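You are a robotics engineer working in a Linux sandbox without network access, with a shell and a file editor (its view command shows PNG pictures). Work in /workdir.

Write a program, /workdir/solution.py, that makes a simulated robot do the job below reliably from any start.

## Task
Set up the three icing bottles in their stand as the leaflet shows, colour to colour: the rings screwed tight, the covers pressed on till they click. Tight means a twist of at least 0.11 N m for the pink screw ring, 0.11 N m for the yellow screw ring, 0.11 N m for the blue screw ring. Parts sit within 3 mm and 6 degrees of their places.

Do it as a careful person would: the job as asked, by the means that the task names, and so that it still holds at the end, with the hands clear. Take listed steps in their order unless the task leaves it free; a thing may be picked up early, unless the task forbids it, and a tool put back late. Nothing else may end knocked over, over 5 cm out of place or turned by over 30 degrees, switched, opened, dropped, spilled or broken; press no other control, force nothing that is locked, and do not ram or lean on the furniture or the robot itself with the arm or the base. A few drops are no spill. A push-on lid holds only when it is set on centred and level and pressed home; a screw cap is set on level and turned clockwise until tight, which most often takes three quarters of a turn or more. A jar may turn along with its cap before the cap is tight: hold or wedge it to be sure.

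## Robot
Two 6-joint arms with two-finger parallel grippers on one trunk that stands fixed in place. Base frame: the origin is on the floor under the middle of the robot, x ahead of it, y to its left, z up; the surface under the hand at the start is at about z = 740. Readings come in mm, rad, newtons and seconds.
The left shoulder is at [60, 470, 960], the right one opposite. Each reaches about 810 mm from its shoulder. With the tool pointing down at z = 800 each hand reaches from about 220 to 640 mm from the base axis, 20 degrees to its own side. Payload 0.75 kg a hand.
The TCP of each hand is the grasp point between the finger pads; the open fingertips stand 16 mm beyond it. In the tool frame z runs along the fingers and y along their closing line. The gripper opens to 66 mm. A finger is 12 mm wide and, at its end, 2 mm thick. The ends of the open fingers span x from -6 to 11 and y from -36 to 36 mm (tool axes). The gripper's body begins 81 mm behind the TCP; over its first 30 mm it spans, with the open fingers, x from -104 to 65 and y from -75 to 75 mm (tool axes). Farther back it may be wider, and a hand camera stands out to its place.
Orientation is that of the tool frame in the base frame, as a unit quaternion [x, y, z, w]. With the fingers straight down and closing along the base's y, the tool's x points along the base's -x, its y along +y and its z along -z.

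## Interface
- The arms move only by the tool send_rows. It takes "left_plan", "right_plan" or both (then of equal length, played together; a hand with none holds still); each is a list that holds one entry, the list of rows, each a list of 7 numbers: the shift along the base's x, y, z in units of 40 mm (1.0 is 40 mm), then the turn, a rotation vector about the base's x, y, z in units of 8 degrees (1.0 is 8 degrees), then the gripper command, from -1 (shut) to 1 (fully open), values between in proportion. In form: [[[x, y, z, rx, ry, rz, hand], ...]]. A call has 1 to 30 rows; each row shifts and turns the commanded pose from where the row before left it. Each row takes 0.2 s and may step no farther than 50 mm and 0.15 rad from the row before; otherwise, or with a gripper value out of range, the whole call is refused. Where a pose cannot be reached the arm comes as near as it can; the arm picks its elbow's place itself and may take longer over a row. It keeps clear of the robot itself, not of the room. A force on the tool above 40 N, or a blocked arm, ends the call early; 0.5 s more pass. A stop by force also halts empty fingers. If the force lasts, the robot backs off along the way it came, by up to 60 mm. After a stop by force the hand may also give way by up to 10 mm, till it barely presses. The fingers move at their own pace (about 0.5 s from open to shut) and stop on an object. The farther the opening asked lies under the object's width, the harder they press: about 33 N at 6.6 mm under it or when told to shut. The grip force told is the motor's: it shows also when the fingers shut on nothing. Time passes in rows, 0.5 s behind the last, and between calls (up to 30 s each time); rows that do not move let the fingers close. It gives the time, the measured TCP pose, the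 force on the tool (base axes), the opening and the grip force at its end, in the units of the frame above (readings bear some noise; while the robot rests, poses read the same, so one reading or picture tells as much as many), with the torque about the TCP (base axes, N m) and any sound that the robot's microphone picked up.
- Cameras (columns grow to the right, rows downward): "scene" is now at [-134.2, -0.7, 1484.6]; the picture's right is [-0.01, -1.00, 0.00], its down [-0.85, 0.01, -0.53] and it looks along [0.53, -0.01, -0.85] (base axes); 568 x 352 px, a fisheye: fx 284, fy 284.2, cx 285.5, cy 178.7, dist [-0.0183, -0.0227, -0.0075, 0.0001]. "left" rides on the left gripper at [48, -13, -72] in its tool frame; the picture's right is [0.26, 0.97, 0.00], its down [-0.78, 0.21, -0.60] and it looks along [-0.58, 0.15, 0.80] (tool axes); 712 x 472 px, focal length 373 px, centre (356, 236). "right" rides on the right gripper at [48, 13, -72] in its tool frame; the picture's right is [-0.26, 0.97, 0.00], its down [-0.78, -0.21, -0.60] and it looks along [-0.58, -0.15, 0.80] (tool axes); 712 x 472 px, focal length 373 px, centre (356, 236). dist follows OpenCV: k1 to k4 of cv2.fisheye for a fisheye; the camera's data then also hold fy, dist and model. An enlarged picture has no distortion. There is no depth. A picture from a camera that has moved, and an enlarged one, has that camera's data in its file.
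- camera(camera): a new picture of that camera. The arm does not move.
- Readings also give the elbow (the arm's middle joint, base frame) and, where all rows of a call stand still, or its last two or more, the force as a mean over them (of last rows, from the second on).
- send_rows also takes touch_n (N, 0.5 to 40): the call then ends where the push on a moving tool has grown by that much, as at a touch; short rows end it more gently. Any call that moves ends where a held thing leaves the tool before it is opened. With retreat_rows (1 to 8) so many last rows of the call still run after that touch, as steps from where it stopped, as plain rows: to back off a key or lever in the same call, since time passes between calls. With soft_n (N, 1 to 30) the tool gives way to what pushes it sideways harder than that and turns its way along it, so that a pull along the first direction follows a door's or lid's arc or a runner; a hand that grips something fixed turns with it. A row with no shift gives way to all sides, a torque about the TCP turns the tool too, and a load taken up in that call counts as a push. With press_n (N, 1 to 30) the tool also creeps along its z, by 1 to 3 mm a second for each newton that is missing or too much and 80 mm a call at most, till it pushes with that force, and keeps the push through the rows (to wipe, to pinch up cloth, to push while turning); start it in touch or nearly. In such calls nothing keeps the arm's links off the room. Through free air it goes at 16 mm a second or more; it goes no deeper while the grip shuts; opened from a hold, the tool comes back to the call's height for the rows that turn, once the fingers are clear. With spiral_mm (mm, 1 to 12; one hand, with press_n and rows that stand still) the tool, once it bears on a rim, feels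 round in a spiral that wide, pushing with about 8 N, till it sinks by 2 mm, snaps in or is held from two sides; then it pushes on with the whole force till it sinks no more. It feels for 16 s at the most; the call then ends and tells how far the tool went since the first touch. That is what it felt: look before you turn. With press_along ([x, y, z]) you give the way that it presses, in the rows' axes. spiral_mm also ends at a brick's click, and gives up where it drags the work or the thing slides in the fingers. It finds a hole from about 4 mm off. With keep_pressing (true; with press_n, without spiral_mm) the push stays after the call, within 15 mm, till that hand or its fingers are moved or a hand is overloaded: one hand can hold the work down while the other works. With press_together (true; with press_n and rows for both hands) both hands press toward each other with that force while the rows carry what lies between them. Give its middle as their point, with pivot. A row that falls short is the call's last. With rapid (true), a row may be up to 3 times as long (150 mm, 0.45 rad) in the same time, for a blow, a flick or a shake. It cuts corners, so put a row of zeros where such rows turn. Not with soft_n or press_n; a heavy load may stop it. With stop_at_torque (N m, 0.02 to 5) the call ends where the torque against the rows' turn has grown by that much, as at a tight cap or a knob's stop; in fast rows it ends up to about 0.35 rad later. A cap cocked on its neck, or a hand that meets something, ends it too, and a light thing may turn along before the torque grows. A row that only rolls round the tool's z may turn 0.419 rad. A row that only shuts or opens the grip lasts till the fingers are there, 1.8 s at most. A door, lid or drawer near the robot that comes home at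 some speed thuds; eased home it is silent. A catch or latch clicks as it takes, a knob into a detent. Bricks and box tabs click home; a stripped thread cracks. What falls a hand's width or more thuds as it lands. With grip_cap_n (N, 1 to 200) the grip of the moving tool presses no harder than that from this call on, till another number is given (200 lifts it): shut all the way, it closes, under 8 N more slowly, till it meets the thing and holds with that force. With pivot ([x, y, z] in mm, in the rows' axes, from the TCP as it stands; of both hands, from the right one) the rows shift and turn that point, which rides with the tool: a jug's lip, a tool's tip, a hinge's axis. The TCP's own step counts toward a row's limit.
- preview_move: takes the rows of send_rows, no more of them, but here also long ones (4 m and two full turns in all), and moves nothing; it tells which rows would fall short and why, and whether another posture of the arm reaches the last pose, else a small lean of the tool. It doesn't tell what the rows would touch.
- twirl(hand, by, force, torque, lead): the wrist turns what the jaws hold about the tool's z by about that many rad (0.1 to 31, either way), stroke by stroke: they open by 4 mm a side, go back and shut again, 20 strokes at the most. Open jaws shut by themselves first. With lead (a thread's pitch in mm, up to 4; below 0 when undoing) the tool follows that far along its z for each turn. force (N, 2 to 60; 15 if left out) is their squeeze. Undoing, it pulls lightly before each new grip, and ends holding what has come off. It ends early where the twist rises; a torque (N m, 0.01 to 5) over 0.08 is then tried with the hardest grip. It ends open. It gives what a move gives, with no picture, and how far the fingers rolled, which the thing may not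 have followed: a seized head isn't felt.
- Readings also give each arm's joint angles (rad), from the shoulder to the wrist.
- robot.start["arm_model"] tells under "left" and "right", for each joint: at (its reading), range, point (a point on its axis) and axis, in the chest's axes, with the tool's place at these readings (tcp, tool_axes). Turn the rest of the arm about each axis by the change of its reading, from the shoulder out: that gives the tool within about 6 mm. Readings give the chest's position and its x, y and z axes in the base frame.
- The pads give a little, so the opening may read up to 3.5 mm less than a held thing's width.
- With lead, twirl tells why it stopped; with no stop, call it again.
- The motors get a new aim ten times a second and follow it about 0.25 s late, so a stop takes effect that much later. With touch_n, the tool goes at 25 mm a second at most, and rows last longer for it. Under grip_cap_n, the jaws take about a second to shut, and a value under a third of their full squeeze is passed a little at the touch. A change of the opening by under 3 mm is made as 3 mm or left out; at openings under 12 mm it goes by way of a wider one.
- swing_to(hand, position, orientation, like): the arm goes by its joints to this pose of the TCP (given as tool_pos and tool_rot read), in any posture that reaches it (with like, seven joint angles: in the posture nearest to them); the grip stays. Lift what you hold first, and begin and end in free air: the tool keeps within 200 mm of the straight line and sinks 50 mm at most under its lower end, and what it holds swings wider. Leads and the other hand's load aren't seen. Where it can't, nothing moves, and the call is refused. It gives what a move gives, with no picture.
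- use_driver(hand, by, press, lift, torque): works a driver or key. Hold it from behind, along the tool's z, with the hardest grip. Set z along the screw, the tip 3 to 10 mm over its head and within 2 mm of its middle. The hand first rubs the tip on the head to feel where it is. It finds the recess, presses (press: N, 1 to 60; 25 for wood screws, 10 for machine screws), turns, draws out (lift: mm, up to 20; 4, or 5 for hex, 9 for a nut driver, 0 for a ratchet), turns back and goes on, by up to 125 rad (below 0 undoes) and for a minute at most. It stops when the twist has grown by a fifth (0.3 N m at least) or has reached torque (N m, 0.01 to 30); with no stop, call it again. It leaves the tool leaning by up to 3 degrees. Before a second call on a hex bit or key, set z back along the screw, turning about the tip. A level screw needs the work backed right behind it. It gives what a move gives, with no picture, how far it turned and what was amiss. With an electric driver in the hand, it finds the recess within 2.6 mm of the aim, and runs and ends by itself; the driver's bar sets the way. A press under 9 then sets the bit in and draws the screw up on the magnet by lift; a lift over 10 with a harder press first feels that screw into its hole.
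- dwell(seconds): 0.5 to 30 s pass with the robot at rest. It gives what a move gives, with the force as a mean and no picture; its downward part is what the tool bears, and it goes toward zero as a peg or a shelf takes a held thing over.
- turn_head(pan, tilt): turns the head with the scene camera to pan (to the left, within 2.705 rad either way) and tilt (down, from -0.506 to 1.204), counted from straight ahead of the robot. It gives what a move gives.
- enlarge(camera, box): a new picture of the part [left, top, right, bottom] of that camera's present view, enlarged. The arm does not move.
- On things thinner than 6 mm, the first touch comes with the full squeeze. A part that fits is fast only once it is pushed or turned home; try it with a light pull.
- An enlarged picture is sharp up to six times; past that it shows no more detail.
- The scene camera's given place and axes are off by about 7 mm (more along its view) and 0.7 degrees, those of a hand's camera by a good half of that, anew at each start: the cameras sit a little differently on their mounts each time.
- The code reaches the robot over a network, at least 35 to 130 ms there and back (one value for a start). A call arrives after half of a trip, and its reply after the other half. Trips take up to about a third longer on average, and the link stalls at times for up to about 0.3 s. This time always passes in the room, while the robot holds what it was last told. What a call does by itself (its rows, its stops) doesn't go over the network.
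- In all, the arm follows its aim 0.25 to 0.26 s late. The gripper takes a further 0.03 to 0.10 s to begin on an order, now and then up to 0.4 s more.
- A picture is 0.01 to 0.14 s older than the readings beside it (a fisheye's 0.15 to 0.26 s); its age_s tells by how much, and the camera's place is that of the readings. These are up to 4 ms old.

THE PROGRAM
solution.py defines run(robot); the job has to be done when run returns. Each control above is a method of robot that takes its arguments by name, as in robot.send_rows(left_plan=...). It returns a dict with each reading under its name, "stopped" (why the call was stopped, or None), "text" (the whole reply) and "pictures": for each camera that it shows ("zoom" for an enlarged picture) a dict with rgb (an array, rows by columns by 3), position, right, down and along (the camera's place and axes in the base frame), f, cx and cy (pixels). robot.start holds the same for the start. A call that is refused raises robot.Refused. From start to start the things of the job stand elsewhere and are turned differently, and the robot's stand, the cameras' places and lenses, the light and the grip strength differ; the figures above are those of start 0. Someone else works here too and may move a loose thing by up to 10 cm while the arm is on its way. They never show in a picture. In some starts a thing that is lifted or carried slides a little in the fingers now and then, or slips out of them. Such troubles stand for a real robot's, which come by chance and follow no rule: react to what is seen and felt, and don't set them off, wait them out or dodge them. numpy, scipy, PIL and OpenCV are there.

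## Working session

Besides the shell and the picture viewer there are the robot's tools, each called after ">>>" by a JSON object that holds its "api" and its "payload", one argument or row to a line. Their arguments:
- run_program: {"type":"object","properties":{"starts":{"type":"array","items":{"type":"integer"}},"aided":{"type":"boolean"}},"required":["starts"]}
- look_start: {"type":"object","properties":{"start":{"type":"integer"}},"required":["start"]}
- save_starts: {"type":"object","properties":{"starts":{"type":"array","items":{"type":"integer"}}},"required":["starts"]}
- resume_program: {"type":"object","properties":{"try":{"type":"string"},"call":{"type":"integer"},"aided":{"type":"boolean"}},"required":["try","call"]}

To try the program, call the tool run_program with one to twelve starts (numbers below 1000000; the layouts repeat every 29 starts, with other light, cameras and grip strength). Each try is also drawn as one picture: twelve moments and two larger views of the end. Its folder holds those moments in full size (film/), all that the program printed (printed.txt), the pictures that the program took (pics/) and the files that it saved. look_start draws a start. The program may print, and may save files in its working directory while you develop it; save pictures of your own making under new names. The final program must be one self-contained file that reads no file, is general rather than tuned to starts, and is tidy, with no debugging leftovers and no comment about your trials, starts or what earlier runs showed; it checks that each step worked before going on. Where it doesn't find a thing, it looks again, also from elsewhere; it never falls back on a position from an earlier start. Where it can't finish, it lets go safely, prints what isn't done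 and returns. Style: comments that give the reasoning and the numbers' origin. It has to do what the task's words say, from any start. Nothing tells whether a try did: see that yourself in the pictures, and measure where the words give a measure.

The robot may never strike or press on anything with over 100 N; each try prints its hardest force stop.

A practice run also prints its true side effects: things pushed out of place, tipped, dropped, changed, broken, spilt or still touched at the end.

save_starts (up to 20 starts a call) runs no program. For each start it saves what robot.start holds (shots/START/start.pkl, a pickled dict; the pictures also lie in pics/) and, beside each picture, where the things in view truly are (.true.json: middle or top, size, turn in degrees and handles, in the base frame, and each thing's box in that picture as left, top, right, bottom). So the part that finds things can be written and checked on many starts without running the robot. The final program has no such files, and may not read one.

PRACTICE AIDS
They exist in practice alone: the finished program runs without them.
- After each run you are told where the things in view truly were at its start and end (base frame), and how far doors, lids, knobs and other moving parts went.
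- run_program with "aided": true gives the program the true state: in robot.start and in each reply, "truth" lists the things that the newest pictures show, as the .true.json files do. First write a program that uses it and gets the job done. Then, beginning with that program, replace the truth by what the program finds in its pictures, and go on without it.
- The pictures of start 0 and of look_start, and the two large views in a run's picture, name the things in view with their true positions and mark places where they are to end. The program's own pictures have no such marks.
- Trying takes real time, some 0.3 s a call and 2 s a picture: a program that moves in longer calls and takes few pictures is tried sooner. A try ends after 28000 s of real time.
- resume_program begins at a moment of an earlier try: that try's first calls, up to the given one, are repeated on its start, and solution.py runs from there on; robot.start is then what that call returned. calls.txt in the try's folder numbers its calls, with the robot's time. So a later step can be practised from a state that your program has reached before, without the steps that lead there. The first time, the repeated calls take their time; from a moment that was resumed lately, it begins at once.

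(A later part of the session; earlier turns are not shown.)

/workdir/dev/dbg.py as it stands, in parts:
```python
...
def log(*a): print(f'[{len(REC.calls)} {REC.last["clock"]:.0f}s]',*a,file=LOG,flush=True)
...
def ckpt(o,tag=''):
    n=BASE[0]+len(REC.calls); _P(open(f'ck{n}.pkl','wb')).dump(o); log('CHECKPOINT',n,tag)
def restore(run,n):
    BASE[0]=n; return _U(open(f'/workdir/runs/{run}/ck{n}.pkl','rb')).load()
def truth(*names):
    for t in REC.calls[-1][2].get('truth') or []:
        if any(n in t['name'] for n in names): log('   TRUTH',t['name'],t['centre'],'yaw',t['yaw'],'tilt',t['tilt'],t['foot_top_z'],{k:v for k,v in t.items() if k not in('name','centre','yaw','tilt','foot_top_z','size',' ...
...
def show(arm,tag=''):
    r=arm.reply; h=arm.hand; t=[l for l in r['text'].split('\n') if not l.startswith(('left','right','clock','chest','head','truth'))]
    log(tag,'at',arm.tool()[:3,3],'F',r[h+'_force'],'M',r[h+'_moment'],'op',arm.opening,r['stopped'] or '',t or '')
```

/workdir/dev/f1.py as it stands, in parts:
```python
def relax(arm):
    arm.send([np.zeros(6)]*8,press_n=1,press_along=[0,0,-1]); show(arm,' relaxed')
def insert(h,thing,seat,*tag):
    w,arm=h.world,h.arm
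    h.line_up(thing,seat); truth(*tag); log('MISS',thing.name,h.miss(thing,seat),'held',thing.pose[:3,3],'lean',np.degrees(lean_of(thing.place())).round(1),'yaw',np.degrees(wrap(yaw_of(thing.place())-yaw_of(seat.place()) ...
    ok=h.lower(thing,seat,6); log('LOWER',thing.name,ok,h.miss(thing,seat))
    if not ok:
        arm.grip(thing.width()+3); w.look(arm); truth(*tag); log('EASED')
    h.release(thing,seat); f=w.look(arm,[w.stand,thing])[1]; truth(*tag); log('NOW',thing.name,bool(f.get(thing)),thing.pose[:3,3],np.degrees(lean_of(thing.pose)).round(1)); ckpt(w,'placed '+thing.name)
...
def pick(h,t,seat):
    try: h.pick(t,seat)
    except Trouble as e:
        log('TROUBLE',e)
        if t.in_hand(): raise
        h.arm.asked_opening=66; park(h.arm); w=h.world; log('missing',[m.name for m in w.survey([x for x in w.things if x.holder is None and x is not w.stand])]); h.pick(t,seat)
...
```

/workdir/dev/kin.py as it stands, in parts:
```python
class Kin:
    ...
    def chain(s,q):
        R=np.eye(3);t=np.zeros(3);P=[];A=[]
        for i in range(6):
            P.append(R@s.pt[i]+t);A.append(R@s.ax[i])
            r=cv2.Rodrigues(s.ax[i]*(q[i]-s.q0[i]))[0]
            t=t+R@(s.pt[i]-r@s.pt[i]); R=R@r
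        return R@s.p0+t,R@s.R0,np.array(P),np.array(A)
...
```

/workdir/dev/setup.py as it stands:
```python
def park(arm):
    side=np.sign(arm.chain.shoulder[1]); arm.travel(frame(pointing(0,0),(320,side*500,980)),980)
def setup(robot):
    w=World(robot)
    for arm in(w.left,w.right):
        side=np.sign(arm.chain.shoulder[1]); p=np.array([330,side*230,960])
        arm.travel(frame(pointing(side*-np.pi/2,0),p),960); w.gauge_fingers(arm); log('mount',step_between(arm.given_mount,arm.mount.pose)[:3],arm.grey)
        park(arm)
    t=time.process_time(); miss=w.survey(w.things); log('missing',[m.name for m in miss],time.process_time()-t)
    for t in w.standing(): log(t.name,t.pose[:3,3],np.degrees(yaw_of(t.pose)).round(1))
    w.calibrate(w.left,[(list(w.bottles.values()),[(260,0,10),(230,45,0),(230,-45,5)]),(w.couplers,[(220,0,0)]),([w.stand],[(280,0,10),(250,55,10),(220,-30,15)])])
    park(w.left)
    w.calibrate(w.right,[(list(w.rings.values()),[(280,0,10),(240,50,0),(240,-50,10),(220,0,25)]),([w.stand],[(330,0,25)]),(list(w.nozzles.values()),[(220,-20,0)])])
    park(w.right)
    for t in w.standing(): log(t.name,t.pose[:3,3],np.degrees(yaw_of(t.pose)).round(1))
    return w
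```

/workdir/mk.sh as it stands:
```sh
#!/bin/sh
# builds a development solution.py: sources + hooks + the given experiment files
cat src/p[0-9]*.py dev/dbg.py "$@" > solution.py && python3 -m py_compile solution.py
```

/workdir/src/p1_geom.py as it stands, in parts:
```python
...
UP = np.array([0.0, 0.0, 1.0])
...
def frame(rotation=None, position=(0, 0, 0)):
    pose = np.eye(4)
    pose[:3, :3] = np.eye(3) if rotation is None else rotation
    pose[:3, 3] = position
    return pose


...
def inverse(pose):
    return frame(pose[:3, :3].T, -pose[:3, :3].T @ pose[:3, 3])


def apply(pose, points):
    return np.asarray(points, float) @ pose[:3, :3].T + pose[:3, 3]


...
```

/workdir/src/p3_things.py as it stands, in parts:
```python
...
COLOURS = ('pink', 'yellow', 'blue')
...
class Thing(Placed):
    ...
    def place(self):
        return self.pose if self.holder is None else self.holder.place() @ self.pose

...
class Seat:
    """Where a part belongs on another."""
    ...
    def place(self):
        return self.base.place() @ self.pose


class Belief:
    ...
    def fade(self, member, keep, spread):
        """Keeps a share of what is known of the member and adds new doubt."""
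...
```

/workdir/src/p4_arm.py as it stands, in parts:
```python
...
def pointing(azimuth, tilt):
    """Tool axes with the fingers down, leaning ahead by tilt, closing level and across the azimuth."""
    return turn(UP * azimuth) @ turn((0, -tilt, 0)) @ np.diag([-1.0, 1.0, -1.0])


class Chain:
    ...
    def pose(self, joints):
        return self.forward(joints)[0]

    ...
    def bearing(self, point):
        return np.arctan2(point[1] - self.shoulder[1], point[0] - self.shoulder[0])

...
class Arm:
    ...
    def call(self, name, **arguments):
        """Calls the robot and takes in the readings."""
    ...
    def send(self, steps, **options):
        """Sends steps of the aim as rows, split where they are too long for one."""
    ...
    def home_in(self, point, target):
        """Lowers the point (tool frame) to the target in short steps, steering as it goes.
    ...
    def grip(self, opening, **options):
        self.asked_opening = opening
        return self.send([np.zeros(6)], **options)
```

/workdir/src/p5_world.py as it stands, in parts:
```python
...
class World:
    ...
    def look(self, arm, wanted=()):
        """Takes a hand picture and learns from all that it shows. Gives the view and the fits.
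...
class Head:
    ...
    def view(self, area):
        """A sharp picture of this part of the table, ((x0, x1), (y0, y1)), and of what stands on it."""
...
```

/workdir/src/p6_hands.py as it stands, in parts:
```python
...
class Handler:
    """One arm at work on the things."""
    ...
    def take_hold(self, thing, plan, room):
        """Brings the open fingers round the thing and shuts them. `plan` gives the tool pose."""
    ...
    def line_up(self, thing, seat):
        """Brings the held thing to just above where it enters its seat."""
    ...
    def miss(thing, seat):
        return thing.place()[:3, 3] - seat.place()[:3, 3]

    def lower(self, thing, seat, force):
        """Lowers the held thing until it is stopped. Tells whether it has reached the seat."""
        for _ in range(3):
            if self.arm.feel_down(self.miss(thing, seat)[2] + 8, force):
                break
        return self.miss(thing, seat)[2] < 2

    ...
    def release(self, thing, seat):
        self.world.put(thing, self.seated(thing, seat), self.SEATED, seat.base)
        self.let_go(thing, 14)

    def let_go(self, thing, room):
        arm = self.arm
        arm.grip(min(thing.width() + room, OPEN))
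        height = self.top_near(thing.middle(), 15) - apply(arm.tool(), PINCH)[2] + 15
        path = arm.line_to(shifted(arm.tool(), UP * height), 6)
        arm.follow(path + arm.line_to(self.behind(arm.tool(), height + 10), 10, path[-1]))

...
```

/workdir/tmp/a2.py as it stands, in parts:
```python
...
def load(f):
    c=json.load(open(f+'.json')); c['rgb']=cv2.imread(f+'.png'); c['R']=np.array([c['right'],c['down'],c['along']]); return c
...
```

>>> {"api": "resume_program", "payload": {
  "try": "020_start0",
  "call": 229,
  "aided": true
}}

```text
start 0: the program ran to its end; ended at 640 s after 143 calls; force stops 0; side effects: none; picture: runs/021_start0/film.png
truly, at the start (base frame, mm): bottle stand middle [525.0, 107.0, 760.0], turned -98.0 degrees; pink icing bottle middle [605.0, 407.0, 795.0], turned -96.0 degrees; white coupler middle [497.0, 488.0, 759.0], turned -96.0 degrees; silver nozzle middle [473.0, -243.0, 771.0], turned -90.0 degrees; yellow icing bottle middle [598.0, 338.0, 795.0], turned -96.0 degrees; white coupler middle [490.0, 419.0, 759.0], turned -96.0 degrees; gold nozzle middle [473.0, -103.0, 771.0], turned -90.0 degrees; blue icing bottle middle [611.0, 477.0, 795.0], turned -96.0 degrees; white coupler middle [483.0, 349.0, 759.0], turned -96.0 degrees; black nozzle middle [473.0, -173.0, 771.0], turned -90.0 degrees; pink screw ring middle [548.0, -103.0, 767.0], turned 90.0 degrees; pink nozzle cover middle [623.0, -173.0, 772.0], turned 90.0 degrees; yellow screw ring middle [548.0, -173.0, 767.0], turned 90.0 degrees; yellow nozzle cover middle [623.0, -243.0, 772.0], turned 90.0 degrees; blue screw ring middle [548.0, -243.0, 767.0], turned 90.0 degrees; blue nozzle cover middle [623.0, -103.0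, 772.0], turned 90.0 degrees
truly, at the end (base frame, mm): bottle stand middle [317.0, -47.0, 760.0], turned -91.0 degrees; pink icing bottle middle [319.0, 34.0, 795.0], turned -91.0 degrees; silver nozzle middle [319.0, 34.0, 856.0], turned -55.0 degrees; yellow icing bottle middle [317.0, -47.0, 795.0], turned -91.0 degrees; white coupler middle [317.0, -47.0, 838.0], turned -141.0 degrees; gold nozzle middle [317.0, -46.0, 856.0], turned -77.0 degrees; blue icing bottle middle [315.0, -126.0, 795.0], turned 179.0 degrees; white coupler middle [315.0, -127.0, 838.0], turned -137.0 degrees; black nozzle middle [315.0, -127.0, 856.0], turned -73.0 degrees; pink screw ring middle [548.0, -103.0, 767.0], turned 90.0 degrees; pink nozzle cover middle [623.0, -173.0, 772.0], turned 90.0 degrees; yellow screw ring middle [548.0, -173.0, 767.0], turned 90.0 degrees; yellow nozzle cover middle [623.0, -243.0, 772.0], turned 90.0 degrees; blue screw ring middle [548.0, -243.0, 767.0], turned 90.0 degrees; blue nozzle cover middle [623.0, -103.0, 772.0], turned 90.0 degrees; nozzle board middle [548.0, -173.0, 747.0], turned -90.0 degrees
```

```bash
cd /workdir; grep -E "^\[.*(LOWER|NOW|DRAG|TROUBLE|missing|MISS|TRUTH.*nozzle|CHECK|grip|HELD)" runs/021*/log.txt | cut -c1-150
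```

```text
[10 413s]  grip 0 -> 14.2 33.0 F [-6.6, 1.9, 3.4] at [485.28 350.41 777.84]  
[13 418s]    sight coupler HELD sup 0.80 len 106 chi 3.6 miss [ 0.44 -0.89 -0.12] [-2.08  0.47 -0.13] -> [ 2.94 -0.46 30.57]
[15 423s]    sight coupler HELD sup 0.79 len 108 chi 0.9 miss [-0.22 -0.15 -0.13] [-0.49  1.15  0.05] -> [ 2.96 -0.57 30.63]
[23 434s]    sight coupler HELD sup 0.79 len 107 chi 0.3 miss [-0.14 -0.1   0.01] [-0.4   0.63 -0.08] -> [ 2.94 -0.62 30.64]
[23 434s] MISS coupler [-0.06  0.03 12.28] held [ 2.94 -0.62 30.64] lean 0.5 yaw -40.0
[23 434s] CHECKPOINT 252 above coupler
[24 438s] LOWER coupler True [-0.8   1.11 -0.16]
[25 439s]  grip 29.0 -> 29.1 0.1 F [-1.9, 2.8, -0.3] at [369.9   21.87 858.05]  
[27 442s] NOW coupler True [-0.08 -0.08 71.55] 0.0
[27 442s] CHECKPOINT 256 placed coupler
[36 458s]  grip 0 -> 35.2 33.0 F [-1.7, 3.7, 1.7] at [370.74 100.64 821.34]  
[41 467s]  grip 39.0 -> 39.8 1.8 F [2.4, 5.7, 1.8] at [311.75 -54.28 821.09]  
[42 468s]  grip 48.0 -> 48.3 1.7 F [-1.8, 8.2, 1.9] at [307.64 -56.29 820.36]  
[44 472s] DRAG True [317.14 -46.33 740.  ] -91.0321416918376
[44 472s] CHECKPOINT 273 dragged
[46 480s] CHECKPOINT 275 left done
[56 497s]  grip 0 -> 17.8 33.0 F [-3.6, -1.5, 1.6] at [ 473.82 -243.92  773.13]  
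[59 502s]    sight silver nozzle HELD sup 0.91 len 80 chi 1.6 miss [0.44 0.13 0.6 ] [ 1.77 -1.51  0.07] -> [ 1.99 -0.06 18.79]
[59 502s]    TRUTH silver nozzle [480.0, -241.0, 810.0] yaw -90.0 tilt 1 [793.0, 827.0] 
[61 507s]    sight silver nozzle HELD sup 0.91 len 80 chi 1.0 miss [-0.31 -0.13  0.8 ] [ 1.75 -0.95 -0.  ] -> [ 1.96  0.02 18.66]
[68 516s]    sight silver nozzle HELD sup 0.93 len 80 chi 0.6 miss [-0.39 -0.39  0.6 ] [ 0.81 -0.52 -0.02] -> [ 2.13  0.07 18.59]
[78 530s]    sight silver nozzle HELD sup 0.95 len 80 chi 0.5 miss [-0.32 -0.33  0.78] [ 1.   -0.74 -0.02] -> [ 2.21  0.1  18.46]
[78 530s]    TRUTH silver nozzle [319.0, 34.0, 871.0] yaw -56.0 tilt 1 [854.0, 888.0] 
[78 530s] MISS silver nozzle [ 0.01  0.56 14.34] held [ 2.21  0.1  18.46] lean 0.5 yaw 33.0
[78 530s] CHECKPOINT 307 above silver nozzle
[79 534s] LOWER silver nozzle True [ 0.51  1.82 -0.61]
[80 536s]  grip 32.268694798822374 -> 32.7 0.1 F [2.3, 2.2, 0.9] at [318.43  34.28 859.08]  
[82 539s]    TRUTH silver nozzle [319.0, 34.0, 856.0] yaw -55.0 tilt 0 [839.0, 873.0] 
[82 539s] NOW silver nozzle True [ 0.06  0.25 85.67] 0.2
[82 539s] CHECKPOINT 311 placed silver nozzle
[92 556s]  grip 0 -> 17.5 33.4 F [-7.1, -6.7, 1.3] at [ 476.75 -101.9   773.59]  
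[95 561s]    sight gold nozzle HELD sup 0.71 len 64 chi 2.3 miss [0.8  0.16 0.03] [-0.17 -2.03 -0.03] -> [ 3.36 -0.2  19.68]
[95 561s]    TRUTH gold nozzle [476.0, -102.0, 805.0] yaw -93.0 tilt 2 [788.0, 823.0] 
[97 565s]    sight gold nozzle HELD sup 0.80 len 63 chi 1.9 miss [-0.23 -0.07  1.5 ] [ 0.93 -1.44  0.12] -> [ 3.24 -0.15 19.31]
[105 575s]    sight gold nozzle HELD sup 0.81 len 63 chi 1.0 miss [-0.16 -0.34  1.14] [ 0.65 -1.11  0.09] -> [ 3.32 -0.19 19.09]
[105 575s]    TRUTH gold nozzle [317.0, -47.0, 871.0] yaw -77.0 tilt 2 [853.0, 888.0] 
[105 575s] MISS gold nozzle [-0.22 -0.71 14.6 ] held [ 3.31 -0.19 19.09] lean 0.2 yaw 43.9
[105 575s] CHECKPOINT 334 above gold nozzle
[106 580s] LOWER gold nozzle True [-0.27 -0.05 -0.68]
[107 581s]  grip 32.28042895442359 -> 32.5 0.1 F [1.3, 2.1, -0.2] at [318.99 -43.14 858.43]  
[109 585s]    TRUTH gold nozzle [317.0, -46.0, 856.0] yaw -77.0 tilt 0 [839.0, 873.0] 
[109 585s] NOW gold nozzle True [ 0.07  0.01 85.37] 0.0
[109 585s] CHECKPOINT 338 placed gold nozzle
[118 600s]  grip 0 -> 17.6 32.9 F [-6.0, -5.2, 1.3] at [ 476.86 -172.26  774.39]  
[121 605s]    sight black nozzle HELD sup 0.90 len 61 chi 1.7 miss [ 0.76  0.62 -0.01] [0.65 0.56 0.11] -> [ 3.02  0.03 20.25]
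[121 605s]    TRUTH black nozzle [477.0, -172.0, 809.0] yaw -90.0 tilt 1 [792.0, 826.0] 
[123 609s]    sight black nozzle HELD sup 0.89 len 64 chi 0.2 miss [ 0.1   0.16 -0.05] [ 0.45 -0.1   0.15] -> [ 2.91  0.04 20.26]
[131 620s]    sight black nozzle HELD sup 0.85 len 61 chi 0.1 miss [ 0.15  0.07 -0.53] [-0.19  0.1   0.04] -> [ 2.9   0.03 20.37]
[139 630s]    sight black nozzle HELD sup 0.89 len 61 chi 0.1 miss [ 0.12  0.09 -0.34] [-0.17  0.09  0.06] -> [ 2.87  0.02 20.43]
[139 630s]    TRUTH black nozzle [315.0, -126.0, 871.0] yaw -73.0 tilt 0 [854.0, 888.0] 
[139 630s] MISS black nozzle [-0.26 -0.44 14.21] held [ 2.87  0.02 20.43] lean 0.2 yaw 34.8
[139 630s] CHECKPOINT 368 above black nozzle
[140 636s] LOWER black nozzle True [-0.67 -1.46 -0.44]
[141 636s]  grip 32.284555651423645 -> 32.6 0.0 F [-1.6, -2.3, -1.0] at [ 315.3  -126.13  859.54]  
[143 640s]    TRUTH black nozzle [315.0, -127.0, 856.0] yaw -73.0 tilt 0 [839.0, 873.0] 
[143 640s] NOW black nozzle True [ 0.35 -0.09 83.99] 0.1
[143 640s] CHECKPOINT 372 placed black nozzle
```

```bash
cd /workdir && tail -2 runs/021_start0/calls.txt | cut -c1-200; cat > dev/g2.py <<'E'
def full(*names):
    for t in REC.calls[-1][2].get('truth') or []:
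        if any(n in t['name'] for n in names): log('   FULL',t)
def screw_grasp(h,ring):
    w,arm=h.world,h.arm
    def plan():
        p=ring.place(); return frame(pointing(arm.chain.bearing(p[:3,3]),0),apply(p,UP*(3+16)))
    h.take_hold(ring,plan,14)
def main(robot):
    w=restore('021_start0',372); h=Handler(w,w.right); arm=w.right
    for c in COLOURS:
        t=w.rings[c]; seat=Seat(w.bottles[c],(0,0,72),16)
        pick(h,t,seat); truth(c+' screw'); insert(h,t,seat,c+' icing',c+' screw'); full(c+' screw')
    ring=w.rings['blue']; screw_grasp(h,ring); w.look(arm); truth('blue screw'); ckpt(w,'grasped')
    for i in range(3):
        r=arm.call('twirl',hand='right',by=3.0,force=15,torque=0.15,lead=3); show(arm,'TWIRL'); log(arm.joints); w.look(arm); truth('blue screw','blue icing','stand'); full('blue screw')
E
./mk.sh dev/setup.py dev/f1.py dev/g2.py
```

```text
371 640.0 s send_rows
372 640.1 s camera
```

>>> {"api": "resume_program", "payload": {
  "try": "021_start0",
  "call": 372,
  "aided": true
}}

```text
start 0: the program ran to its end; ended at 895 s after 127 calls; force stops 0; side effects: none; picture: runs/022_start0/film.png
truly, at the start (base frame, mm): bottle stand middle [525.0, 107.0, 760.0], turned -98.0 degrees; pink icing bottle middle [605.0, 407.0, 795.0], turned -96.0 degrees; white coupler middle [497.0, 488.0, 759.0], turned -96.0 degrees; silver nozzle middle [473.0, -243.0, 771.0], turned -90.0 degrees; yellow icing bottle middle [598.0, 338.0, 795.0], turned -96.0 degrees; white coupler middle [490.0, 419.0, 759.0], turned -96.0 degrees; gold nozzle middle [473.0, -103.0, 771.0], turned -90.0 degrees; blue icing bottle middle [611.0, 477.0, 795.0], turned -96.0 degrees; white coupler middle [483.0, 349.0, 759.0], turned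 -96.0 degrees; black nozzle middle [473.0, -173.0, 771.0], turned -90.0 degrees; pink screw ring middle [548.0, -103.0, 767.0], turned 90.0 degrees; pink nozzle cover middle [623.0, -173.0, 772.0], turned 90.0 degrees; yellow screw ring middle [548.0, -173.0, 767.0], turned 90.0 degrees; yellow nozzle cover middle [623.0, -243.0, 772.0], turned 90.0 degrees; blue screw ring middle [548.0, -243.0, 767.0], turned 90.0 degrees; blue nozzle cover middle [623.0, -103.0, 772.0], turned 90.0 degrees
truly, at the end (base frame, mm): bottle stand middle [317.0, -47.0, 760.0], turned -91.0 degrees; pink icing bottle middle [319.0, 34.0, 795.0], turned -91.0 degrees; white coupler middle [320.0, 34.0, 838.0], turned -131.0 degrees; yellow icing bottle middle [318.0, -46.0, 795.0], turned -91.0 degrees; white coupler middle [317.0, -46.0, 838.0], turned -141.0 degrees; gold nozzle middle [318.0, -46.0, 856.0], turned -76.0 degrees; blue icing bottle middle [316.0, -126.0, 795.0], turned 179.0 degrees; black nozzle middle [316.0, -127.0, 856.0], turned -85.0 degrees; pink screw ring middle [319.0, 34.0, 847.0], turned 106.0 degrees; pink nozzle cover middle [623.0, -173.0, 772.0], turned 90.0 degrees; yellow screw ring middle [318.0, -46.0, 847.0], turned 119.0 degrees; yellow nozzle cover middle [623.0, -243.0, 772.0], turned 90.0 degrees; blue screw ring middle [316.0, -126.0, 842.0], turned -27.0 degrees; blue nozzle cover middle [623.0, -103.0, 772.0], turned 90.0 degrees; nozzle board middle [548.0, -173.0, 747.0], turned -90.0 degrees; bottle board middle [551.0, 413.0, 747.0], turned -96.0 degrees
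```

```bash
cd /workdir; grep -E "^\[.*(LOWER|NOW|TROUBLE|missing|MISS|TRUTH|CHECK|grip|TWIRL|FULL)" runs/022*/log.txt | cut -c1-330
```

```text
[7 653s]  grip 0 -> 31.8 32.9 F [-8.3, -6.4, 1.4] at [ 547.03 -104.22  777.55]  
[10 657s]    TRUTH pink screw ring [543.0, -108.0, 794.0] yaw 90.0 tilt 1 [781.0, 807.0] 
[39 699s]    TRUTH pink icing bottle [319.0, 33.0, 795.0] yaw -91.0 tilt 0 [754.0, 836.0] 
[39 699s]    TRUTH pink screw ring [319.0, 34.0, 857.0] yaw 105.0 tilt 0 [844.0, 870.0] 
[39 699s] MISS pink ring [-0.36 -0.43 18.55] held [ 5.49  0.03 21.88] lean 0.6 yaw 32.0
[39 699s] CHECKPOINT 411 above pink ring
[40 703s] LOWER pink ring False [0.42 0.3  8.09]
[41 704s]  grip 35.8 -> 35.4 0.1 F [3.6, 3.6, 1.4] at [318.41  33.31 858.27]  
[42 704s]    TRUTH pink icing bottle [319.0, 34.0, 795.0] yaw -91.0 tilt 0 [754.0, 836.0] 
[42 704s]    TRUTH pink screw ring [319.0, 34.0, 847.0] yaw 106.0 tilt 0 [834.0, 859.0] 
[43 705s]  grip 46.8 -> 46.4 0.0 F [0.2, 0.0, -0.9] at [317.93  33.5  858.31]  
[45 709s]    TRUTH pink icing bottle [319.0, 34.0, 795.0] yaw -91.0 tilt 0 [754.0, 836.0] 
[45 709s]    TRUTH pink screw ring [319.0, 34.0, 847.0] yaw 106.0 tilt 0 [834.0, 859.0] 
[45 709s] NOW pink ring True [ 0.52  0.79 76.8 ] 0.2
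[45 709s] CHECKPOINT 417 placed pink ring
[45 709s]    FULL {'name': 'pink screw ring', 'centre': [319.0, 34.0, 847.0], 'size': [33.0, 33.0, 26.0], 'yaw': 106.0, 'tilt': 0, 'foot_top_z': [834.0, 859.0]}
[52 722s]  grip 0 -> 32.0 33.2 F [-8.6, -4.9, 0.2] at [ 548.13 -173.66  778.08]  
[55 727s]    TRUTH yellow screw ring [541.0, -178.0, 795.0] yaw 90.0 tilt 2 [781.0, 808.0] 
[63 740s]    TRUTH yellow icing bottle [317.0, -47.0, 795.0] yaw -91.0 tilt 0 [754.0, 836.0] 
[63 740s]    TRUTH yellow screw ring [318.0, -46.0, 858.0] yaw 117.0 tilt 2 [844.0, 872.0] 
[63 740s] MISS yellow ring [ 0.36 -0.31 19.59] held [ 2.85 -0.01 22.62] lean 2.0 yaw 30.1
[63 740s] CHECKPOINT 435 above yellow ring
[64 744s] LOWER yellow ring False [ 2.14  3.16 13.65]
[65 746s]  grip 35.8 -> 36.0 0.0 F [-2.0, -5.4, -0.8] at [318.77 -44.36 864.66]  
[66 746s]    TRUTH yellow icing bottle [318.0, -46.0, 795.0] yaw -91.0 tilt 0 [754.0, 836.0] 
[66 746s]    TRUTH yellow screw ring [318.0, -46.0, 847.0] yaw 119.0 tilt 0 [834.0, 859.0] 
[67 747s]  grip 46.8 -> 47.0 0.1 F [-2.5, -4.6, -1.7] at [318.97 -44.26 865.26]  
[69 750s]    TRUTH yellow icing bottle [318.0, -46.0, 795.0] yaw -91.0 tilt 0 [754.0, 836.0] 
[69 750s]    TRUTH yellow screw ring [318.0, -46.0, 847.0] yaw 119.0 tilt 0 [834.0, 859.0] 
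[69 750s] NOW yellow ring True [ 0.67  0.63 74.69] 0.2
[69 750s] CHECKPOINT 441 placed yellow ring
[69 750s]    FULL {'name': 'yellow screw ring', 'centre': [318.0, -46.0, 847.0], 'size': [33.0, 33.0, 26.0], 'yaw': 119.0, 'tilt': 0, 'foot_top_z': [834.0, 859.0]}
[76 764s]  grip 0 -> 31.7 32.4 F [-7.7, -3.3, 1.3] at [ 548.21 -241.82  776.19]  
[79 769s]    TRUTH blue screw ring [538.0, -247.0, 794.0] yaw 90.0 tilt 2 [781.0, 808.0] 
[104 806s]    TRUTH blue icing bottle [315.0, -126.0, 795.0] yaw 179.0 tilt 0 [754.0, 836.0] 
[104 806s]    TRUTH blue screw ring [316.0, -126.0, 857.0] yaw 118.0 tilt 0 [844.0, 870.0] 
[104 806s] MISS blue ring [ 0.09 -0.54 19.22] held [ 0.41 -0.01 20.92] lean 0.2 yaw 26.6
[104 806s] CHECKPOINT 476 above blue ring
[105 809s] LOWER blue ring False [0.96 0.37 8.82]
[106 810s]  grip 35.8 -> 35.6 0.0 F [1.9, 0.7, -0.5] at [ 316.52 -126.12  856.76]  
[107 810s]    TRUTH blue icing bottle [316.0, -126.0, 795.0] yaw 179.0 tilt 0 [754.0, 836.0] 
[107 810s]    TRUTH blue screw ring [316.0, -126.0, 847.0] yaw 119.0 tilt 0 [834.0, 859.0] 
[108 812s]  grip 46.8 -> 46.6 0.1 F [1.1, 0.5, 0.5] at [ 316.41 -126.42  856.54]  
[110 816s]    TRUTH blue icing bottle [316.0, -126.0, 795.0] yaw 179.0 tilt 0 [754.0, 836.0] 
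[110 816s]    TRUTH blue screw ring [316.0, -126.0, 847.0] yaw 119.0 tilt 0 [834.0, 859.0] 
[110 816s] NOW blue ring True [-0.28  0.68 75.89] 0.0
[110 816s] CHECKPOINT 482 placed blue ring
[110 816s]    FULL {'name': 'blue screw ring', 'centre': [316.0, -126.0, 847.0], 'size': [33.0, 33.0, 26.0], 'yaw': 119.0, 'tilt': 0, 'foot_top_z': [834.0, 859.0]}
[120 830s]  grip 0 -> 31.6 32.9 F [-1.0, -2.8, 4.0] at [ 316.65 -126.73  850.51]  
[121 830s]    TRUTH blue screw ring [316.0, -127.0, 847.0] yaw 119.0 tilt 0 [834.0, 859.0] 
[121 830s] CHECKPOINT 493 grasped
[122 852s] TWIRL at [ 315.74 -125.89  851.78] F [-1.2, -1.4, -0.5] M [0.06, -0.13, 0.0] op 66.0  ['fingers rolled: 3.002', 'strokes: 3']
[123 852s]    TRUTH bottle stand [317.0, -47.0, 760.0] yaw -91.0 tilt 0 [740.0, 780.0] 
[123 852s]    TRUTH blue icing bottle [316.0, -127.0, 795.0] yaw 178.0 tilt 0 [754.0, 836.0] 
[123 852s]    TRUTH blue screw ring [316.0, -127.0, 845.0] yaw -51.0 tilt 0 [832.0, 858.0] 
[123 852s]    FULL {'name': 'blue screw ring', 'centre': [316.0, -127.0, 845.0], 'size': [33.0, 33.0, 26.0], 'yaw': -51.0, 'tilt': 0, 'foot_top_z': [832.0, 858.0]}
[124 871s] TWIRL at [ 316.69 -127.62  850.38] F [1.7, 3.8, -0.5] M [-0.1, 0.1, -0.02] op 49.7  ['fingers rolled: 3.002', 'strokes: 3']
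[125 871s]    TRUTH bottle stand [317.0, -47.0, 760.0] yaw -91.0 tilt 0 [740.0, 780.0] 
[125 871s]    TRUTH blue icing bottle [315.0, -127.0, 795.0] yaw 179.0 tilt 0 [754.0, 836.0] 
[125 871s]    TRUTH blue screw ring [315.0, -127.0, 844.0] yaw 142.0 tilt 0 [831.0, 857.0] 
[125 871s]    FULL {'name': 'blue screw ring', 'centre': [315.0, -127.0, 844.0], 'size': [33.0, 33.0, 26.0], 'yaw': 142.0, 'tilt': 0, 'foot_top_z': [831.0, 857.0]}
[126 895s] TWIRL at [ 316.31 -125.82  850.86] F [-0.5, 0.0, -0.9] M [0.04, -0.03, 0.06] op 48.3  ['fingers rolled: 3.002', 'strokes: 3']
[127 895s]    TRUTH bottle stand [317.0, -47.0, 760.0] yaw -91.0 tilt 0 [740.0, 780.0] 
[127 895s]    TRUTH blue icing bottle [316.0, -126.0, 795.0] yaw 179.0 tilt 0 [754.0, 836.0] 
[127 895s]    TRUTH blue screw ring [316.0, -126.0, 842.0] yaw -27.0 tilt 0 [830.0, 855.0] 
[127 895s]    FULL {'name': 'blue screw ring', 'centre': [316.0, -126.0, 842.0], 'size': [33.0, 33.0, 26.0], 'yaw': -27.0, 'tilt': 0, 'foot_top_z': [830.0, 855.0]}
```

```bash
cd /workdir && sed -i '/^def main/,$d' dev/g2.py && cat > dev/g3.py <<'E'
def main(robot):
    w=restore('022_start0',493); h=Handler(w,w.right); arm=w.right
    for i in range(4):
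        r=arm.call('twirl',hand='right',by=6.0,force=15,torque=0.15,lead=3); show(arm,'TWIRL'); log(arm.joints,r['text'][:200]); w.look(arm); truth('blue screw','blue icing','stand')
        if r['stopped']: break
E
./mk.sh dev/setup.py dev/f1.py dev/g2.py dev/g3.py
```

```text
(no output)
```

>>> {"api": "resume_program", "payload": {
  "try": "022_start0",
  "call": 493,
  "aided": true
}}

```text
start 0: the program ran to its end; ended at 945 s after 8 calls; force stops 0; side effects: none; picture: runs/023_start0/film.png
truly, at the start (base frame, mm): bottle stand middle [525.0, 107.0, 760.0], turned -98.0 degrees; pink icing bottle middle [605.0, 407.0, 795.0], turned -96.0 degrees; white coupler middle [497.0, 488.0, 759.0], turned -96.0 degrees; silver nozzle middle [473.0, -243.0, 771.0], turned -90.0 degrees; yellow icing bottle middle [598.0, 338.0, 795.0], turned -96.0 degrees; white coupler middle [490.0, 419.0, 759.0], turned -96.0 degrees; gold nozzle middle [473.0, -103.0, 771.0], turned -90.0 degrees; blue icing bottle middle [611.0, 477.0, 795.0], turned -96.0 degrees; white coupler middle [483.0, 349.0, 759.0], turned -96.0 degrees; black nozzle middle [473.0, -173.0, 771.0], turned -90.0 degrees; pink screw ring middle [548.0, -103.0, 767.0], turned 90.0 degrees; pink nozzle cover middle [623.0, -173.0, 772.0], turned 90.0 degrees; yellow screw ring middle [548.0, -173.0, 767.0], turned 90.0 degrees; yellow nozzle cover middle [623.0, -243.0, 772.0], turned 90.0 degrees; blue screw ring middle [548.0, -243.0, 767.0], turned 90.0 degrees; blue nozzle cover middle [623.0, -103.0, 772.0], turned 90.0 degrees
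truly, at the end (base frame, mm): bottle stand middle [317.0, -46.0, 760.0], turned -91.0 degrees; pink icing bottle middle [319.0, 34.0, 795.0], turned -91.0 degrees; yellow icing bottle middle [318.0, -46.0, 795.0], turned -92.0 degrees; gold nozzle middle [317.0, -47.0, 856.0], turned -77.0 degrees; blue icing bottle middle [316.0, -126.0, 795.0], turned 180.0 degrees; black nozzle middle [315.0, -126.0, 856.0], turned -87.0 degrees; pink screw ring middle [319.0, 34.0, 847.0], turned 115.0 degrees; pink nozzle cover middle [623.0, -173.0, 772.0], turned 90.0 degrees; yellow screw ring middle [318.0, -46.0, 847.0], turned 119.0 degrees; blue screw ring middle [316.0, -126.0, 838.0], turned 132.0 degrees; blue nozzle cover middle [623.0, -103.0, 772.0], turned 90.0 degrees; nozzle board middle [548.0, -173.0, 747.0], turned -90.0 degrees; bottle board middle [551.0, 413.0, 747.0], turned -96.0 degrees; red tea towel middle [567.0, 646.0, 763.0], its own corners [[450.0, 716.0, 775.0], [475.0, 564.0, 793.0], [669.0, 574.0, 779.0], [686.0, 711.0, 756.0]], 21% lying open; blue washing tub middle [568.0, 642.0, 772.0], turned -90.0 degrees
```

```bash
cd /workdir; grep -vE "sight|look" runs/023*/log.txt | cut -c1-330; ls runs/023_start0; cat runs/023_start0/printed.txt
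```

```text
[1 865s] TWIRL at [ 316.26 -124.75  855.21] F [0.1, 1.2, 0.7] M [-0.07, 0.12, -0.03] op 65.7  ['fingers rolled: 6.004', 'strokes: 4']
[1 865s] [ 0.93  0.42  1.69  0.02  1.05 -0.37] clock: 865.4
left_tool_pos: [315.9, 492.0, 996.1]
left_tool_rot: [-0.025, 0.999, -0.01, 0.018]
left_force: [-0.2, 0.1, -0.9]
left_mean force: [-0.05, 0.0, -0.12]
left_moment: [-0.01, -0.01, 0.0]
left_
[2 865s]    TRUTH bottle stand [317.0, -47.0, 760.0] yaw -91.0 tilt 0 [740.0, 780.0] 
[2 865s]    TRUTH blue icing bottle [316.0, -127.0, 795.0] yaw 178.0 tilt 0 [754.0, 836.0] 
[2 865s]    TRUTH blue screw ring [316.0, -127.0, 844.0] yaw 148.0 tilt 0 [831.0, 857.0] 
[3 887s] TWIRL at [ 316.29 -123.51  855.45] F [0.0, -0.9, 0.5] M [-0.09, 0.13, -0.04] op 49.5  ['fingers rolled: 6.004', 'strokes: 3']
[3 887s] [0.93 0.42 1.68 0.02 1.05 2.48] clock: 886.8
left_tool_pos: [315.9, 492.0, 996.1]
left_tool_rot: [-0.025, 0.999, -0.01, 0.018]
left_force: [-0.2, -0.3, -0.7]
left_mean force: [-0.24, -0.11, -0.13]
left_moment: [-0.01, 0.01, -0.01]
l
[4 887s]    TRUTH bottle stand [317.0, -47.0, 760.0] yaw -91.0 tilt 0 [740.0, 780.0] 
[4 887s]    TRUTH blue icing bottle [315.0, -127.0, 795.0] yaw 179.0 tilt 0 [754.0, 836.0] 
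[4 887s]    TRUTH blue screw ring [315.0, -127.0, 841.0] yaw 164.0 tilt 0 [828.0, 854.0] 
[5 916s] TWIRL at [ 314.53 -124.16  855.25] F [-0.5, -1.2, -0.4] M [-0.02, 0.03, -0.05] op 48.7  ['fingers rolled: 6.004', 'strokes: 3']
[5 916s] [0.93 0.42 1.69 0.02 1.06 2.2 ] clock: 916.0
left_tool_pos: [315.9, 492.0, 996.1]
left_tool_rot: [-0.025, 0.999, -0.01, 0.018]
left_force: [0.3, 0.3, -0.6]
left_mean force: [-0.05, -0.19, 0.15]
left_moment: [0.02, 0.01, 0.01]
left_o
[6 916s]    TRUTH bottle stand [317.0, -46.0, 760.0] yaw -91.0 tilt 0 [740.0, 780.0] 
[6 916s]    TRUTH blue icing bottle [316.0, -127.0, 795.0] yaw 179.0 tilt 0 [754.0, 836.0] 
[6 916s]    TRUTH blue screw ring [316.0, -127.0, 838.0] yaw 179.0 tilt 0 [825.0, 851.0] 
[7 945s] TWIRL at [ 315.4  -124.16  856.18] F [1.5, 0.3, 0.1] M [-0.07, 0.07, -0.03] op 65.8 the twist at the wrist rose to the torque asked for ['fingers rolled: 0.541', 'strokes: 3', 'stopped: the twist at the wrist rose to the torque asked for']
[7 945s] [ 0.93  0.42  1.68  0.02  1.06 -0.09] clock: 945.1
left_tool_pos: [315.9, 492.0, 996.1]
left_tool_rot: [-0.025, 0.999, -0.01, 0.018]
left_force: [0.0, 0.1, -0.3]
left_mean force: [-0.09, -0.12, -0.08]
left_moment: [0.02, 0.0, -0.01]
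left_
[8 945s]    TRUTH bottle stand [317.0, -46.0, 760.0] yaw -91.0 tilt 0 [740.0, 780.0] 
[8 945s]    TRUTH blue icing bottle [316.0, -126.0, 795.0] yaw 180.0 tilt 0 [754.0, 836.0] 
[8 945s]    TRUTH blue screw ring [316.0, -126.0, 838.0] yaw 132.0 tilt 0 [825.0, 850.0] 
calls.pkl
calls.txt
film
film.png
log.txt
pics
printed.txt
solution.py
views.pkl
```

```bash
cd /workdir && cat >> dev/g2.py <<'E'
def roll(arm,a,n=1,**k):
    q=arm.joints[5]; z=inverse(frame(arm.chain.pose(arm.joints)[:3,:3]))[2,:3]
    r=arm.send([np.r_[0,0,0,z*a/n]]*n+[np.zeros(6)]*2,**k); log('ROLL',a,'got %.3f'%(arm.joints[5]-q),'M',r['right_moment'],r.get('right_mean force'),r['stopped'] or '',r.get('sound',''),[k for k in r if 'sound' in k or 'heard' in k])
def screw(h,ring,c,torque):
    w,arm=h.world,h.arm
    for i in range(5):
        r=arm.call('twirl',hand='right',by=8.0,force=15,torque=torque,lead=3); show(arm,'TWIRL'); arm.asked_opening=arm.opening; arm.slack=arm.HANGING
        rolled=float(r['fingers rolled']); ring.pose[2,3]-=rolled*3/2/np.pi; w.belief.fade(ring,1,[.3,.3,1,0,0,0])
        w.look(arm); truth(c+' screw'); log('ring z',ring.pose[2,3])
        if r['stopped']: break
        arm.asked_opening=48; p=ring.place(); arm.home_in(np.zeros(3),apply(p,UP*19))
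E
cat > dev/g3.py <<'E'
def main(robot):
    w=restore('022_start0',493); h=Handler(w,w.right); arm=w.right; ring=w.rings['blue']
    for r in w.rings.values(): r.pose[2,3]=80
    screw(h,ring,'blue',0.15); ckpt(w,'tight')
    arm.grip(48)
    for a in (.3,.3,-.3,-.3,.1): roll(arm,a,3)
    arm.grip(0); show(arm,'gripped')
    for i in range(7):
        roll(arm,.04,2); arm.view(); truth('blue screw','blue icing')
    roll(arm,-.05,2); arm.grip(48); arm.view(); truth('blue screw','blue icing','stand'); h.let_go(ring,14)
    t=w.covers['blue']; seat=Seat(w.bottles['blue'],(0,0,90),9)
    pick(h,t,seat); truth('blue nozzle cover'); h.line_up(t,seat); truth('blue nozzle cover'); log('MISS',h.miss(t,seat)); ckpt(w,'above cover')
    h.lower(t,seat,5); log('LOWER',h.miss(t,seat)); arm.view(); truth('blue nozzle cover')
    for f in (8,14,20,28):
        arm.send([np.zeros(6)]*10,press_n=f,press_along=[0,0,-1]); show(arm,f'PRESS {f}'); log(h.miss(t,seat)); arm.view(); truth('blue nozzle cover')
    relax(arm); h.release(t,seat); w.look(arm); truth('blue nozzle cover'); full('blue nozzle cover')
E
./mk.sh dev/setup.py dev/f1.py dev/g2.py dev/g3.py; python3 - <<'E'
import pickle
s,c=pickle.load(open('runs/023_start0/calls.pkl','rb')); print({k:v for k,v in c[6][2].items() if not k.startswith(('left','right','truth','text'))})
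E
```

```text
{'stopped': 'the twist at the wrist rose to the torque asked for', 'clock': 945.1, 'chest position': [0.1, -0.1, 960.0], 'chest axes': [[1.0, 0.0, 0.0], [0.0, 1.0, 0.0], [0.0, 0.0, 1.0]], 'head pan, tilt': [0.002, 0.848], 'fingers rolled': 0.541, 'strokes': 3, 'pictures': {}}
```

>>> {"api": "resume_program", "payload": {
  "try": "022_start0",
  "call": 493,
  "aided": true
}}

```text
start 0: the program ran to its end; ended at 1016 s after 46 calls; force stops 0; side effects: none; picture: runs/024_start0/film.png
truly, at the start (base frame, mm): bottle stand middle [525.0, 107.0, 760.0], turned -98.0 degrees; pink icing bottle middle [605.0, 407.0, 795.0], turned -96.0 degrees; white coupler middle [497.0, 488.0, 759.0], turned -96.0 degrees; silver nozzle middle [473.0, -243.0, 771.0], turned -90.0 degrees; yellow icing bottle middle [598.0, 338.0, 795.0], turned -96.0 degrees; white coupler middle [490.0, 419.0, 759.0], turned -96.0 degrees; gold nozzle middle [473.0, -103.0, 771.0], turned -90.0 degrees; blue icing bottle middle [611.0, 477.0, 795.0], turned -96.0 degrees; white coupler middle [483.0, 349.0, 759.0], turned -96.0 degrees; black nozzle middle [473.0, -173.0, 771.0], turned -90.0 degrees; pink screw ring middle [548.0, -103.0, 767.0], turned 90.0 degrees; pink nozzle cover middle [623.0, -173.0, 772.0], turned 90.0 degrees; yellow screw ring middle [548.0, -173.0, 767.0], turned 90.0 degrees; yellow nozzle cover middle [623.0, -243.0, 772.0], turned 90.0 degrees; blue screw ring middle [548.0, -243.0, 767.0], turned 90.0 degrees; blue nozzle cover middle [623.0, -103.0, 772.0], turned 90.0 degrees
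truly, at the end (base frame, mm): bottle stand middle [317.0, -44.0, 760.0], turned -92.0 degrees; pink icing bottle middle [319.0, 36.0, 795.0], turned -91.0 degrees; yellow icing bottle middle [317.0, -44.0, 795.0], turned -92.0 degrees; blue icing bottle middle [616.0, -16.0, 758.0], turned -154.0 degrees; pink screw ring middle [319.0, 36.0, 847.0], turned 115.0 degrees; pink nozzle cover middle [626.0, -186.0, 772.0], turned 89.0 degrees; yellow screw ring middle [317.0, -44.0, 847.0], turned 119.0 degrees; yellow nozzle cover middle [623.0, -243.0, 772.0], turned 90.0 degrees; blue screw ring middle [575.0, -36.0, 758.0], turned -64.0 degrees; blue nozzle cover middle [620.0, -155.0, 772.0], turned 91.0 degrees; bottle board middle [551.0, 413.0, 747.0], turned -96.0 degrees; red tea towel middle [567.0, 646.0, 763.0], its own corners [[450.0, 716.0, 775.0], [475.0, 564.0, 793.0], [669.0, 574.0, 779.0], [686.0, 711.0, 756.0]], 21% lying open; blue washing tub middle [568.0, 642.0, 772.0], turned -90.0 degrees; teal t-shirt middle [629.0, -505.0, 775.0], its own corners (two of the hem, then the upper outer ends) [[710.0, -510.0, 742.0], [634.0, -528.0, 741.0], [613.0, -407.0, 741.0], [690.0, -578.0, 743.0]], the middle of its top edge [537.0, -453.0, 742.0], 17% lying open
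EXC TypeError("'NoneType' object is not subscriptable")
```

```bash
cd /workdir; grep -vE "sight|look" runs/024*/log.txt | cut -c1-230
```

```text
[1 867s] TWIRL at [ 317.03 -124.77  854.97] F [-0.2, -0.5, 0.9] M [-0.12, 0.13, 0.0] op 65.7  ['fingers rolled: 7.994', 'strokes: 4']
[2 867s]    TRUTH blue screw ring [316.0, -126.0, 843.0] yaw 33.0 tilt 0 [830.0, 856.0] 
[2 867s] ring z 76.30252332449051
[5 871s]  home [1.7 2.4 4.6] -> [ 0.2 -0.2 -0.8] 3 calls
[6 973s] TWIRL at [ 317.57 -125.    835.36] F [-0.5, -0.5, -0.5] M [0.03, -0.09, 0.01] op 65.9 the twist at the wrist rose to the torque asked for ['fingers rolled: 4.538', 'strokes: 5', 'stopped: the twist at the wrist rose to th
[7 973s]    TRUTH blue screw ring [314.0, -125.0, 841.0] yaw 123.0 tilt 0 [828.0, 853.0] 
[7 973s] ring z 74.1434675206105
[7 973s] CHECKPOINT 500 tight
[8 974s]  grip 48 -> 47.9 0.0 F [-0.6, -1.2, 0.0] at [ 316.78 -125.08  835.14]  
[9 976s] ROLL 0.3 got 0.300 M [0.0, -0.03, 0.02] [0.7, 0.46, 0.56]   []
[10 978s] ROLL 0.3 got 0.308 M [0.0, -0.07, 0.03] [-1.47, -2.03, -0.23]   []
[11 979s] ROLL -0.3 got -0.297 M [0.05, -0.11, 0.01] [-1.77, -1.81, -0.33]   []
[12 981s] ROLL -0.3 got -0.307 M [-0.04, 0.1, -0.05] [-1.38, -1.47, 0.02]   []
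[13 982s] ROLL 0.1 got 0.096 M [-0.12, 0.11, -0.06] [-0.09, -0.55, 0.75]   []
[14 984s]  grip 0 -> 30.8 32.8 F [-0.6, -1.4, 1.0] at [ 316.15 -125.74  835.63]  
[14 984s] gripped at [ 316.15 -125.74  835.63] F [-0.6, -1.4, 1.0] M [-0.06, 0.11, -0.01] op 30.8  
[15 986s] ROLL 0.04 got 0.032 M [-0.08, 0.08, 0.07] [-0.54, -0.24, -0.13]   []
[16 986s]    TRUTH blue icing bottle [314.0, -125.0, 795.0] yaw 177.0 tilt 0 [754.0, 836.0] 
[16 986s]    TRUTH blue screw ring [314.0, -126.0, 841.0] yaw 121.0 tilt 0 [828.0, 854.0] 
[17 987s] ROLL 0.04 got 0.045 M [-0.13, 0.12, 0.05] [-0.52, -0.55, 0.3]   []
[18 987s]    TRUTH blue icing bottle [314.0, -125.0, 795.0] yaw 177.0 tilt 0 [754.0, 836.0] 
[18 987s]    TRUTH blue screw ring [314.0, -126.0, 841.0] yaw 119.0 tilt 0 [828.0, 854.0] 
[19 989s] ROLL 0.04 got 0.037 M [-0.11, 0.11, 0.08] [0.56, 1.17, 0.82]   []
[20 989s]    TRUTH blue icing bottle [314.0, -125.0, 795.0] yaw 177.0 tilt 0 [754.0, 836.0] 
[20 989s]    TRUTH blue screw ring [314.0, -125.0, 841.0] yaw 117.0 tilt 0 [828.0, 854.0] 
[21 990s] ROLL 0.04 got 0.045 M [-0.09, 0.13, 0.09] [-0.64, -1.24, 0.08]   []
[22 990s]    TRUTH blue icing bottle [314.0, -125.0, 795.0] yaw 177.0 tilt 0 [754.0, 836.0] 
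[22 990s]    TRUTH blue screw ring [314.0, -125.0, 841.0] yaw 114.0 tilt 0 [828.0, 853.0] 
[23 992s] ROLL 0.04 got 0.039 M [0.01, 0.08, 0.05] [-1.16, -1.7, 0.34]   []
[24 992s]    TRUTH blue icing bottle [314.0, -125.0, 795.0] yaw 177.0 tilt 0 [754.0, 836.0] 
[24 992s]    TRUTH blue screw ring [314.0, -125.0, 841.0] yaw 112.0 tilt 0 [828.0, 853.0] 
[25 994s] ROLL 0.04 got 0.038 M [0.06, 0.01, 0.09] [-2.24, -2.7, -0.32]   []
[26 994s]    TRUTH blue icing bottle [314.0, -125.0, 795.0] yaw 177.0 tilt 0 [754.0, 836.0] 
[26 994s]    TRUTH blue screw ring [314.0, -125.0, 841.0] yaw 110.0 tilt 0 [828.0, 853.0] 
[27 995s] ROLL 0.04 got 0.044 M [-0.06, 0.18, 0.08] [0.02, 0.12, 1.1]   []
[28 995s]    TRUTH blue icing bottle [314.0, -125.0, 795.0] yaw 177.0 tilt 0 [754.0, 836.0] 
[28 995s]    TRUTH blue screw ring [314.0, -125.0, 841.0] yaw 107.0 tilt 0 [828.0, 853.0] 
[29 997s] ROLL -0.05 got -0.037 M [-0.04, 0.11, -0.06] [-2.33, -2.36, -0.1]   []
[30 998s]  grip 48 -> 46.8 0.0 F [-3.1, -9.0, 4.1] at [ 318.1  -128.79  835.46]  
[31 998s]    TRUTH bottle stand [316.0, -45.0, 760.0] yaw -92.0 tilt 0 [740.0, 780.0] 
[31 998s]    TRUTH blue icing bottle [314.0, -123.0, 796.0] yaw 178.0 tilt 3 [754.0, 838.0] 
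[31 998s]    TRUTH blue screw ring [314.0, -121.0, 841.0] yaw 110.0 tilt 3 [827.0, 855.0] 
[32 999s]  grip 46.8 -> 46.8 0.1 F [-2.3, -7.6, 2.5] at [ 318.18 -128.79  835.55]  
[33 1003s]  move r 14 at [ 293.1 -126.2  918.6] err [2.  9.6 8.4] dq [  6  -4 -25   7  -4   5] F [4.4, 5.1, -1.5] op 47.9 
[34 1008s]  move r 14 at [ 596.7 -116.4  833.9] err [ 1.3  4.9 -2.1] dq [ -6  16 -21  79   3 -70] F [1.5, 0.4, 1.2] op 50.8 
[35 1008s] TROUBLE the blue cover is not where it was
[36 1015s]  move r 25 at [ 329.1 -494.1 1006.3] err [ 9.1  5.9 26.3] dq [ 23 -25 -67   4  44  11] F [5.4, -0.2, 1.0] op 65.8 
[46 1015s] Traceback (most recent call last):
  File "solution.py", line 1412, in pick
    try: h.pick(t,seat)
         ~~~~~~^^^^^^^^
  File "solution.py", line 1206, in pick
    self.take_hold(thing, lambda: self.plan(thing, seat.place(), self.ROOM), self.ROOM)
    ~~~~~~~~~~~~~~^^^^^^^^^^^^^^^^^^^^^^^^^^^^^^^^^^^^^^^^^^^^^^^^^^^^^^^^^^^^^^^^^^^^^
  File "solution.py", line 1195, in take_hold
    raise Trouble(f'the {thing.name} is not where it was')
<run_path>.Trouble: the blue cover is not where it was

During handling of the above exception, another exception occurred:

Traceback (most recent call last):
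  File "solution.py", line 1354, in run
    try: main(REC)
         ~~~~^^^^^
  File "solution.py", line 1465, in main
    pick(h,t,seat); truth('blue nozzle cover'); h.line_up(t,seat); truth('blue nozzle cover'); log('MISS',h.miss(t,seat)); ckpt(w,'above cover')
    ~~~~^^^^^^^^^^
  File "solution.py", line 1416, in pick
    h.arm.asked_opening=66; park(h.arm); w=h.world; log('missing',[m.name for m in w.survey([x for x in w.things if x.holder is None and x is not w.stand])]); h.pick(t,seat)
                                                                                   ~~~~~~~~^^^^^^^^^^^^^^^^^^^^^^^^^^^^^^^^^^^^^^^^^^^^^^^^^^^^^^^^^^^^^^^^
  File "solution.py", line 997, in survey
    self.believe_anew(view, thing)
    ~~~~~~~~~~~~~~~~~^^^^^^^^^^^^^
  File "solution.py", line 1005, in believe_anew
    self.belief.learn(links, step_between(thing.pose, fit.pose), self.trusted(view, thing, fit))
    ~~~~~~~~~~~~~~~~~^^^^^^^^^^^^^^^^^^^^^^^^^^^^^^^^^^^^^^^^^^^^^^^^^^^^^^^^^^^^^^^^^^^^^^^^^^^
  File "solution.py", line 540, in learn
    member.correct(gain[slot] @ miss)
    ~~~~~~~~~~~~~~^^^^^^^^^^^^^^^^^^^
  File "solution.py", line 445, in correct
    self.pose = stepped(self.pose, step)
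                ~~~~~~~^^^^^^^^^^^^^^^^^
  File "solution.py", line 54, in stepped
    return frame(turn(step[3:]) @ pose[:3, :3], pose[:3, 3] + step[:3])
                                  ~~~~^^^^^^^^
TypeError: 'NoneType' object is not subscriptable
```

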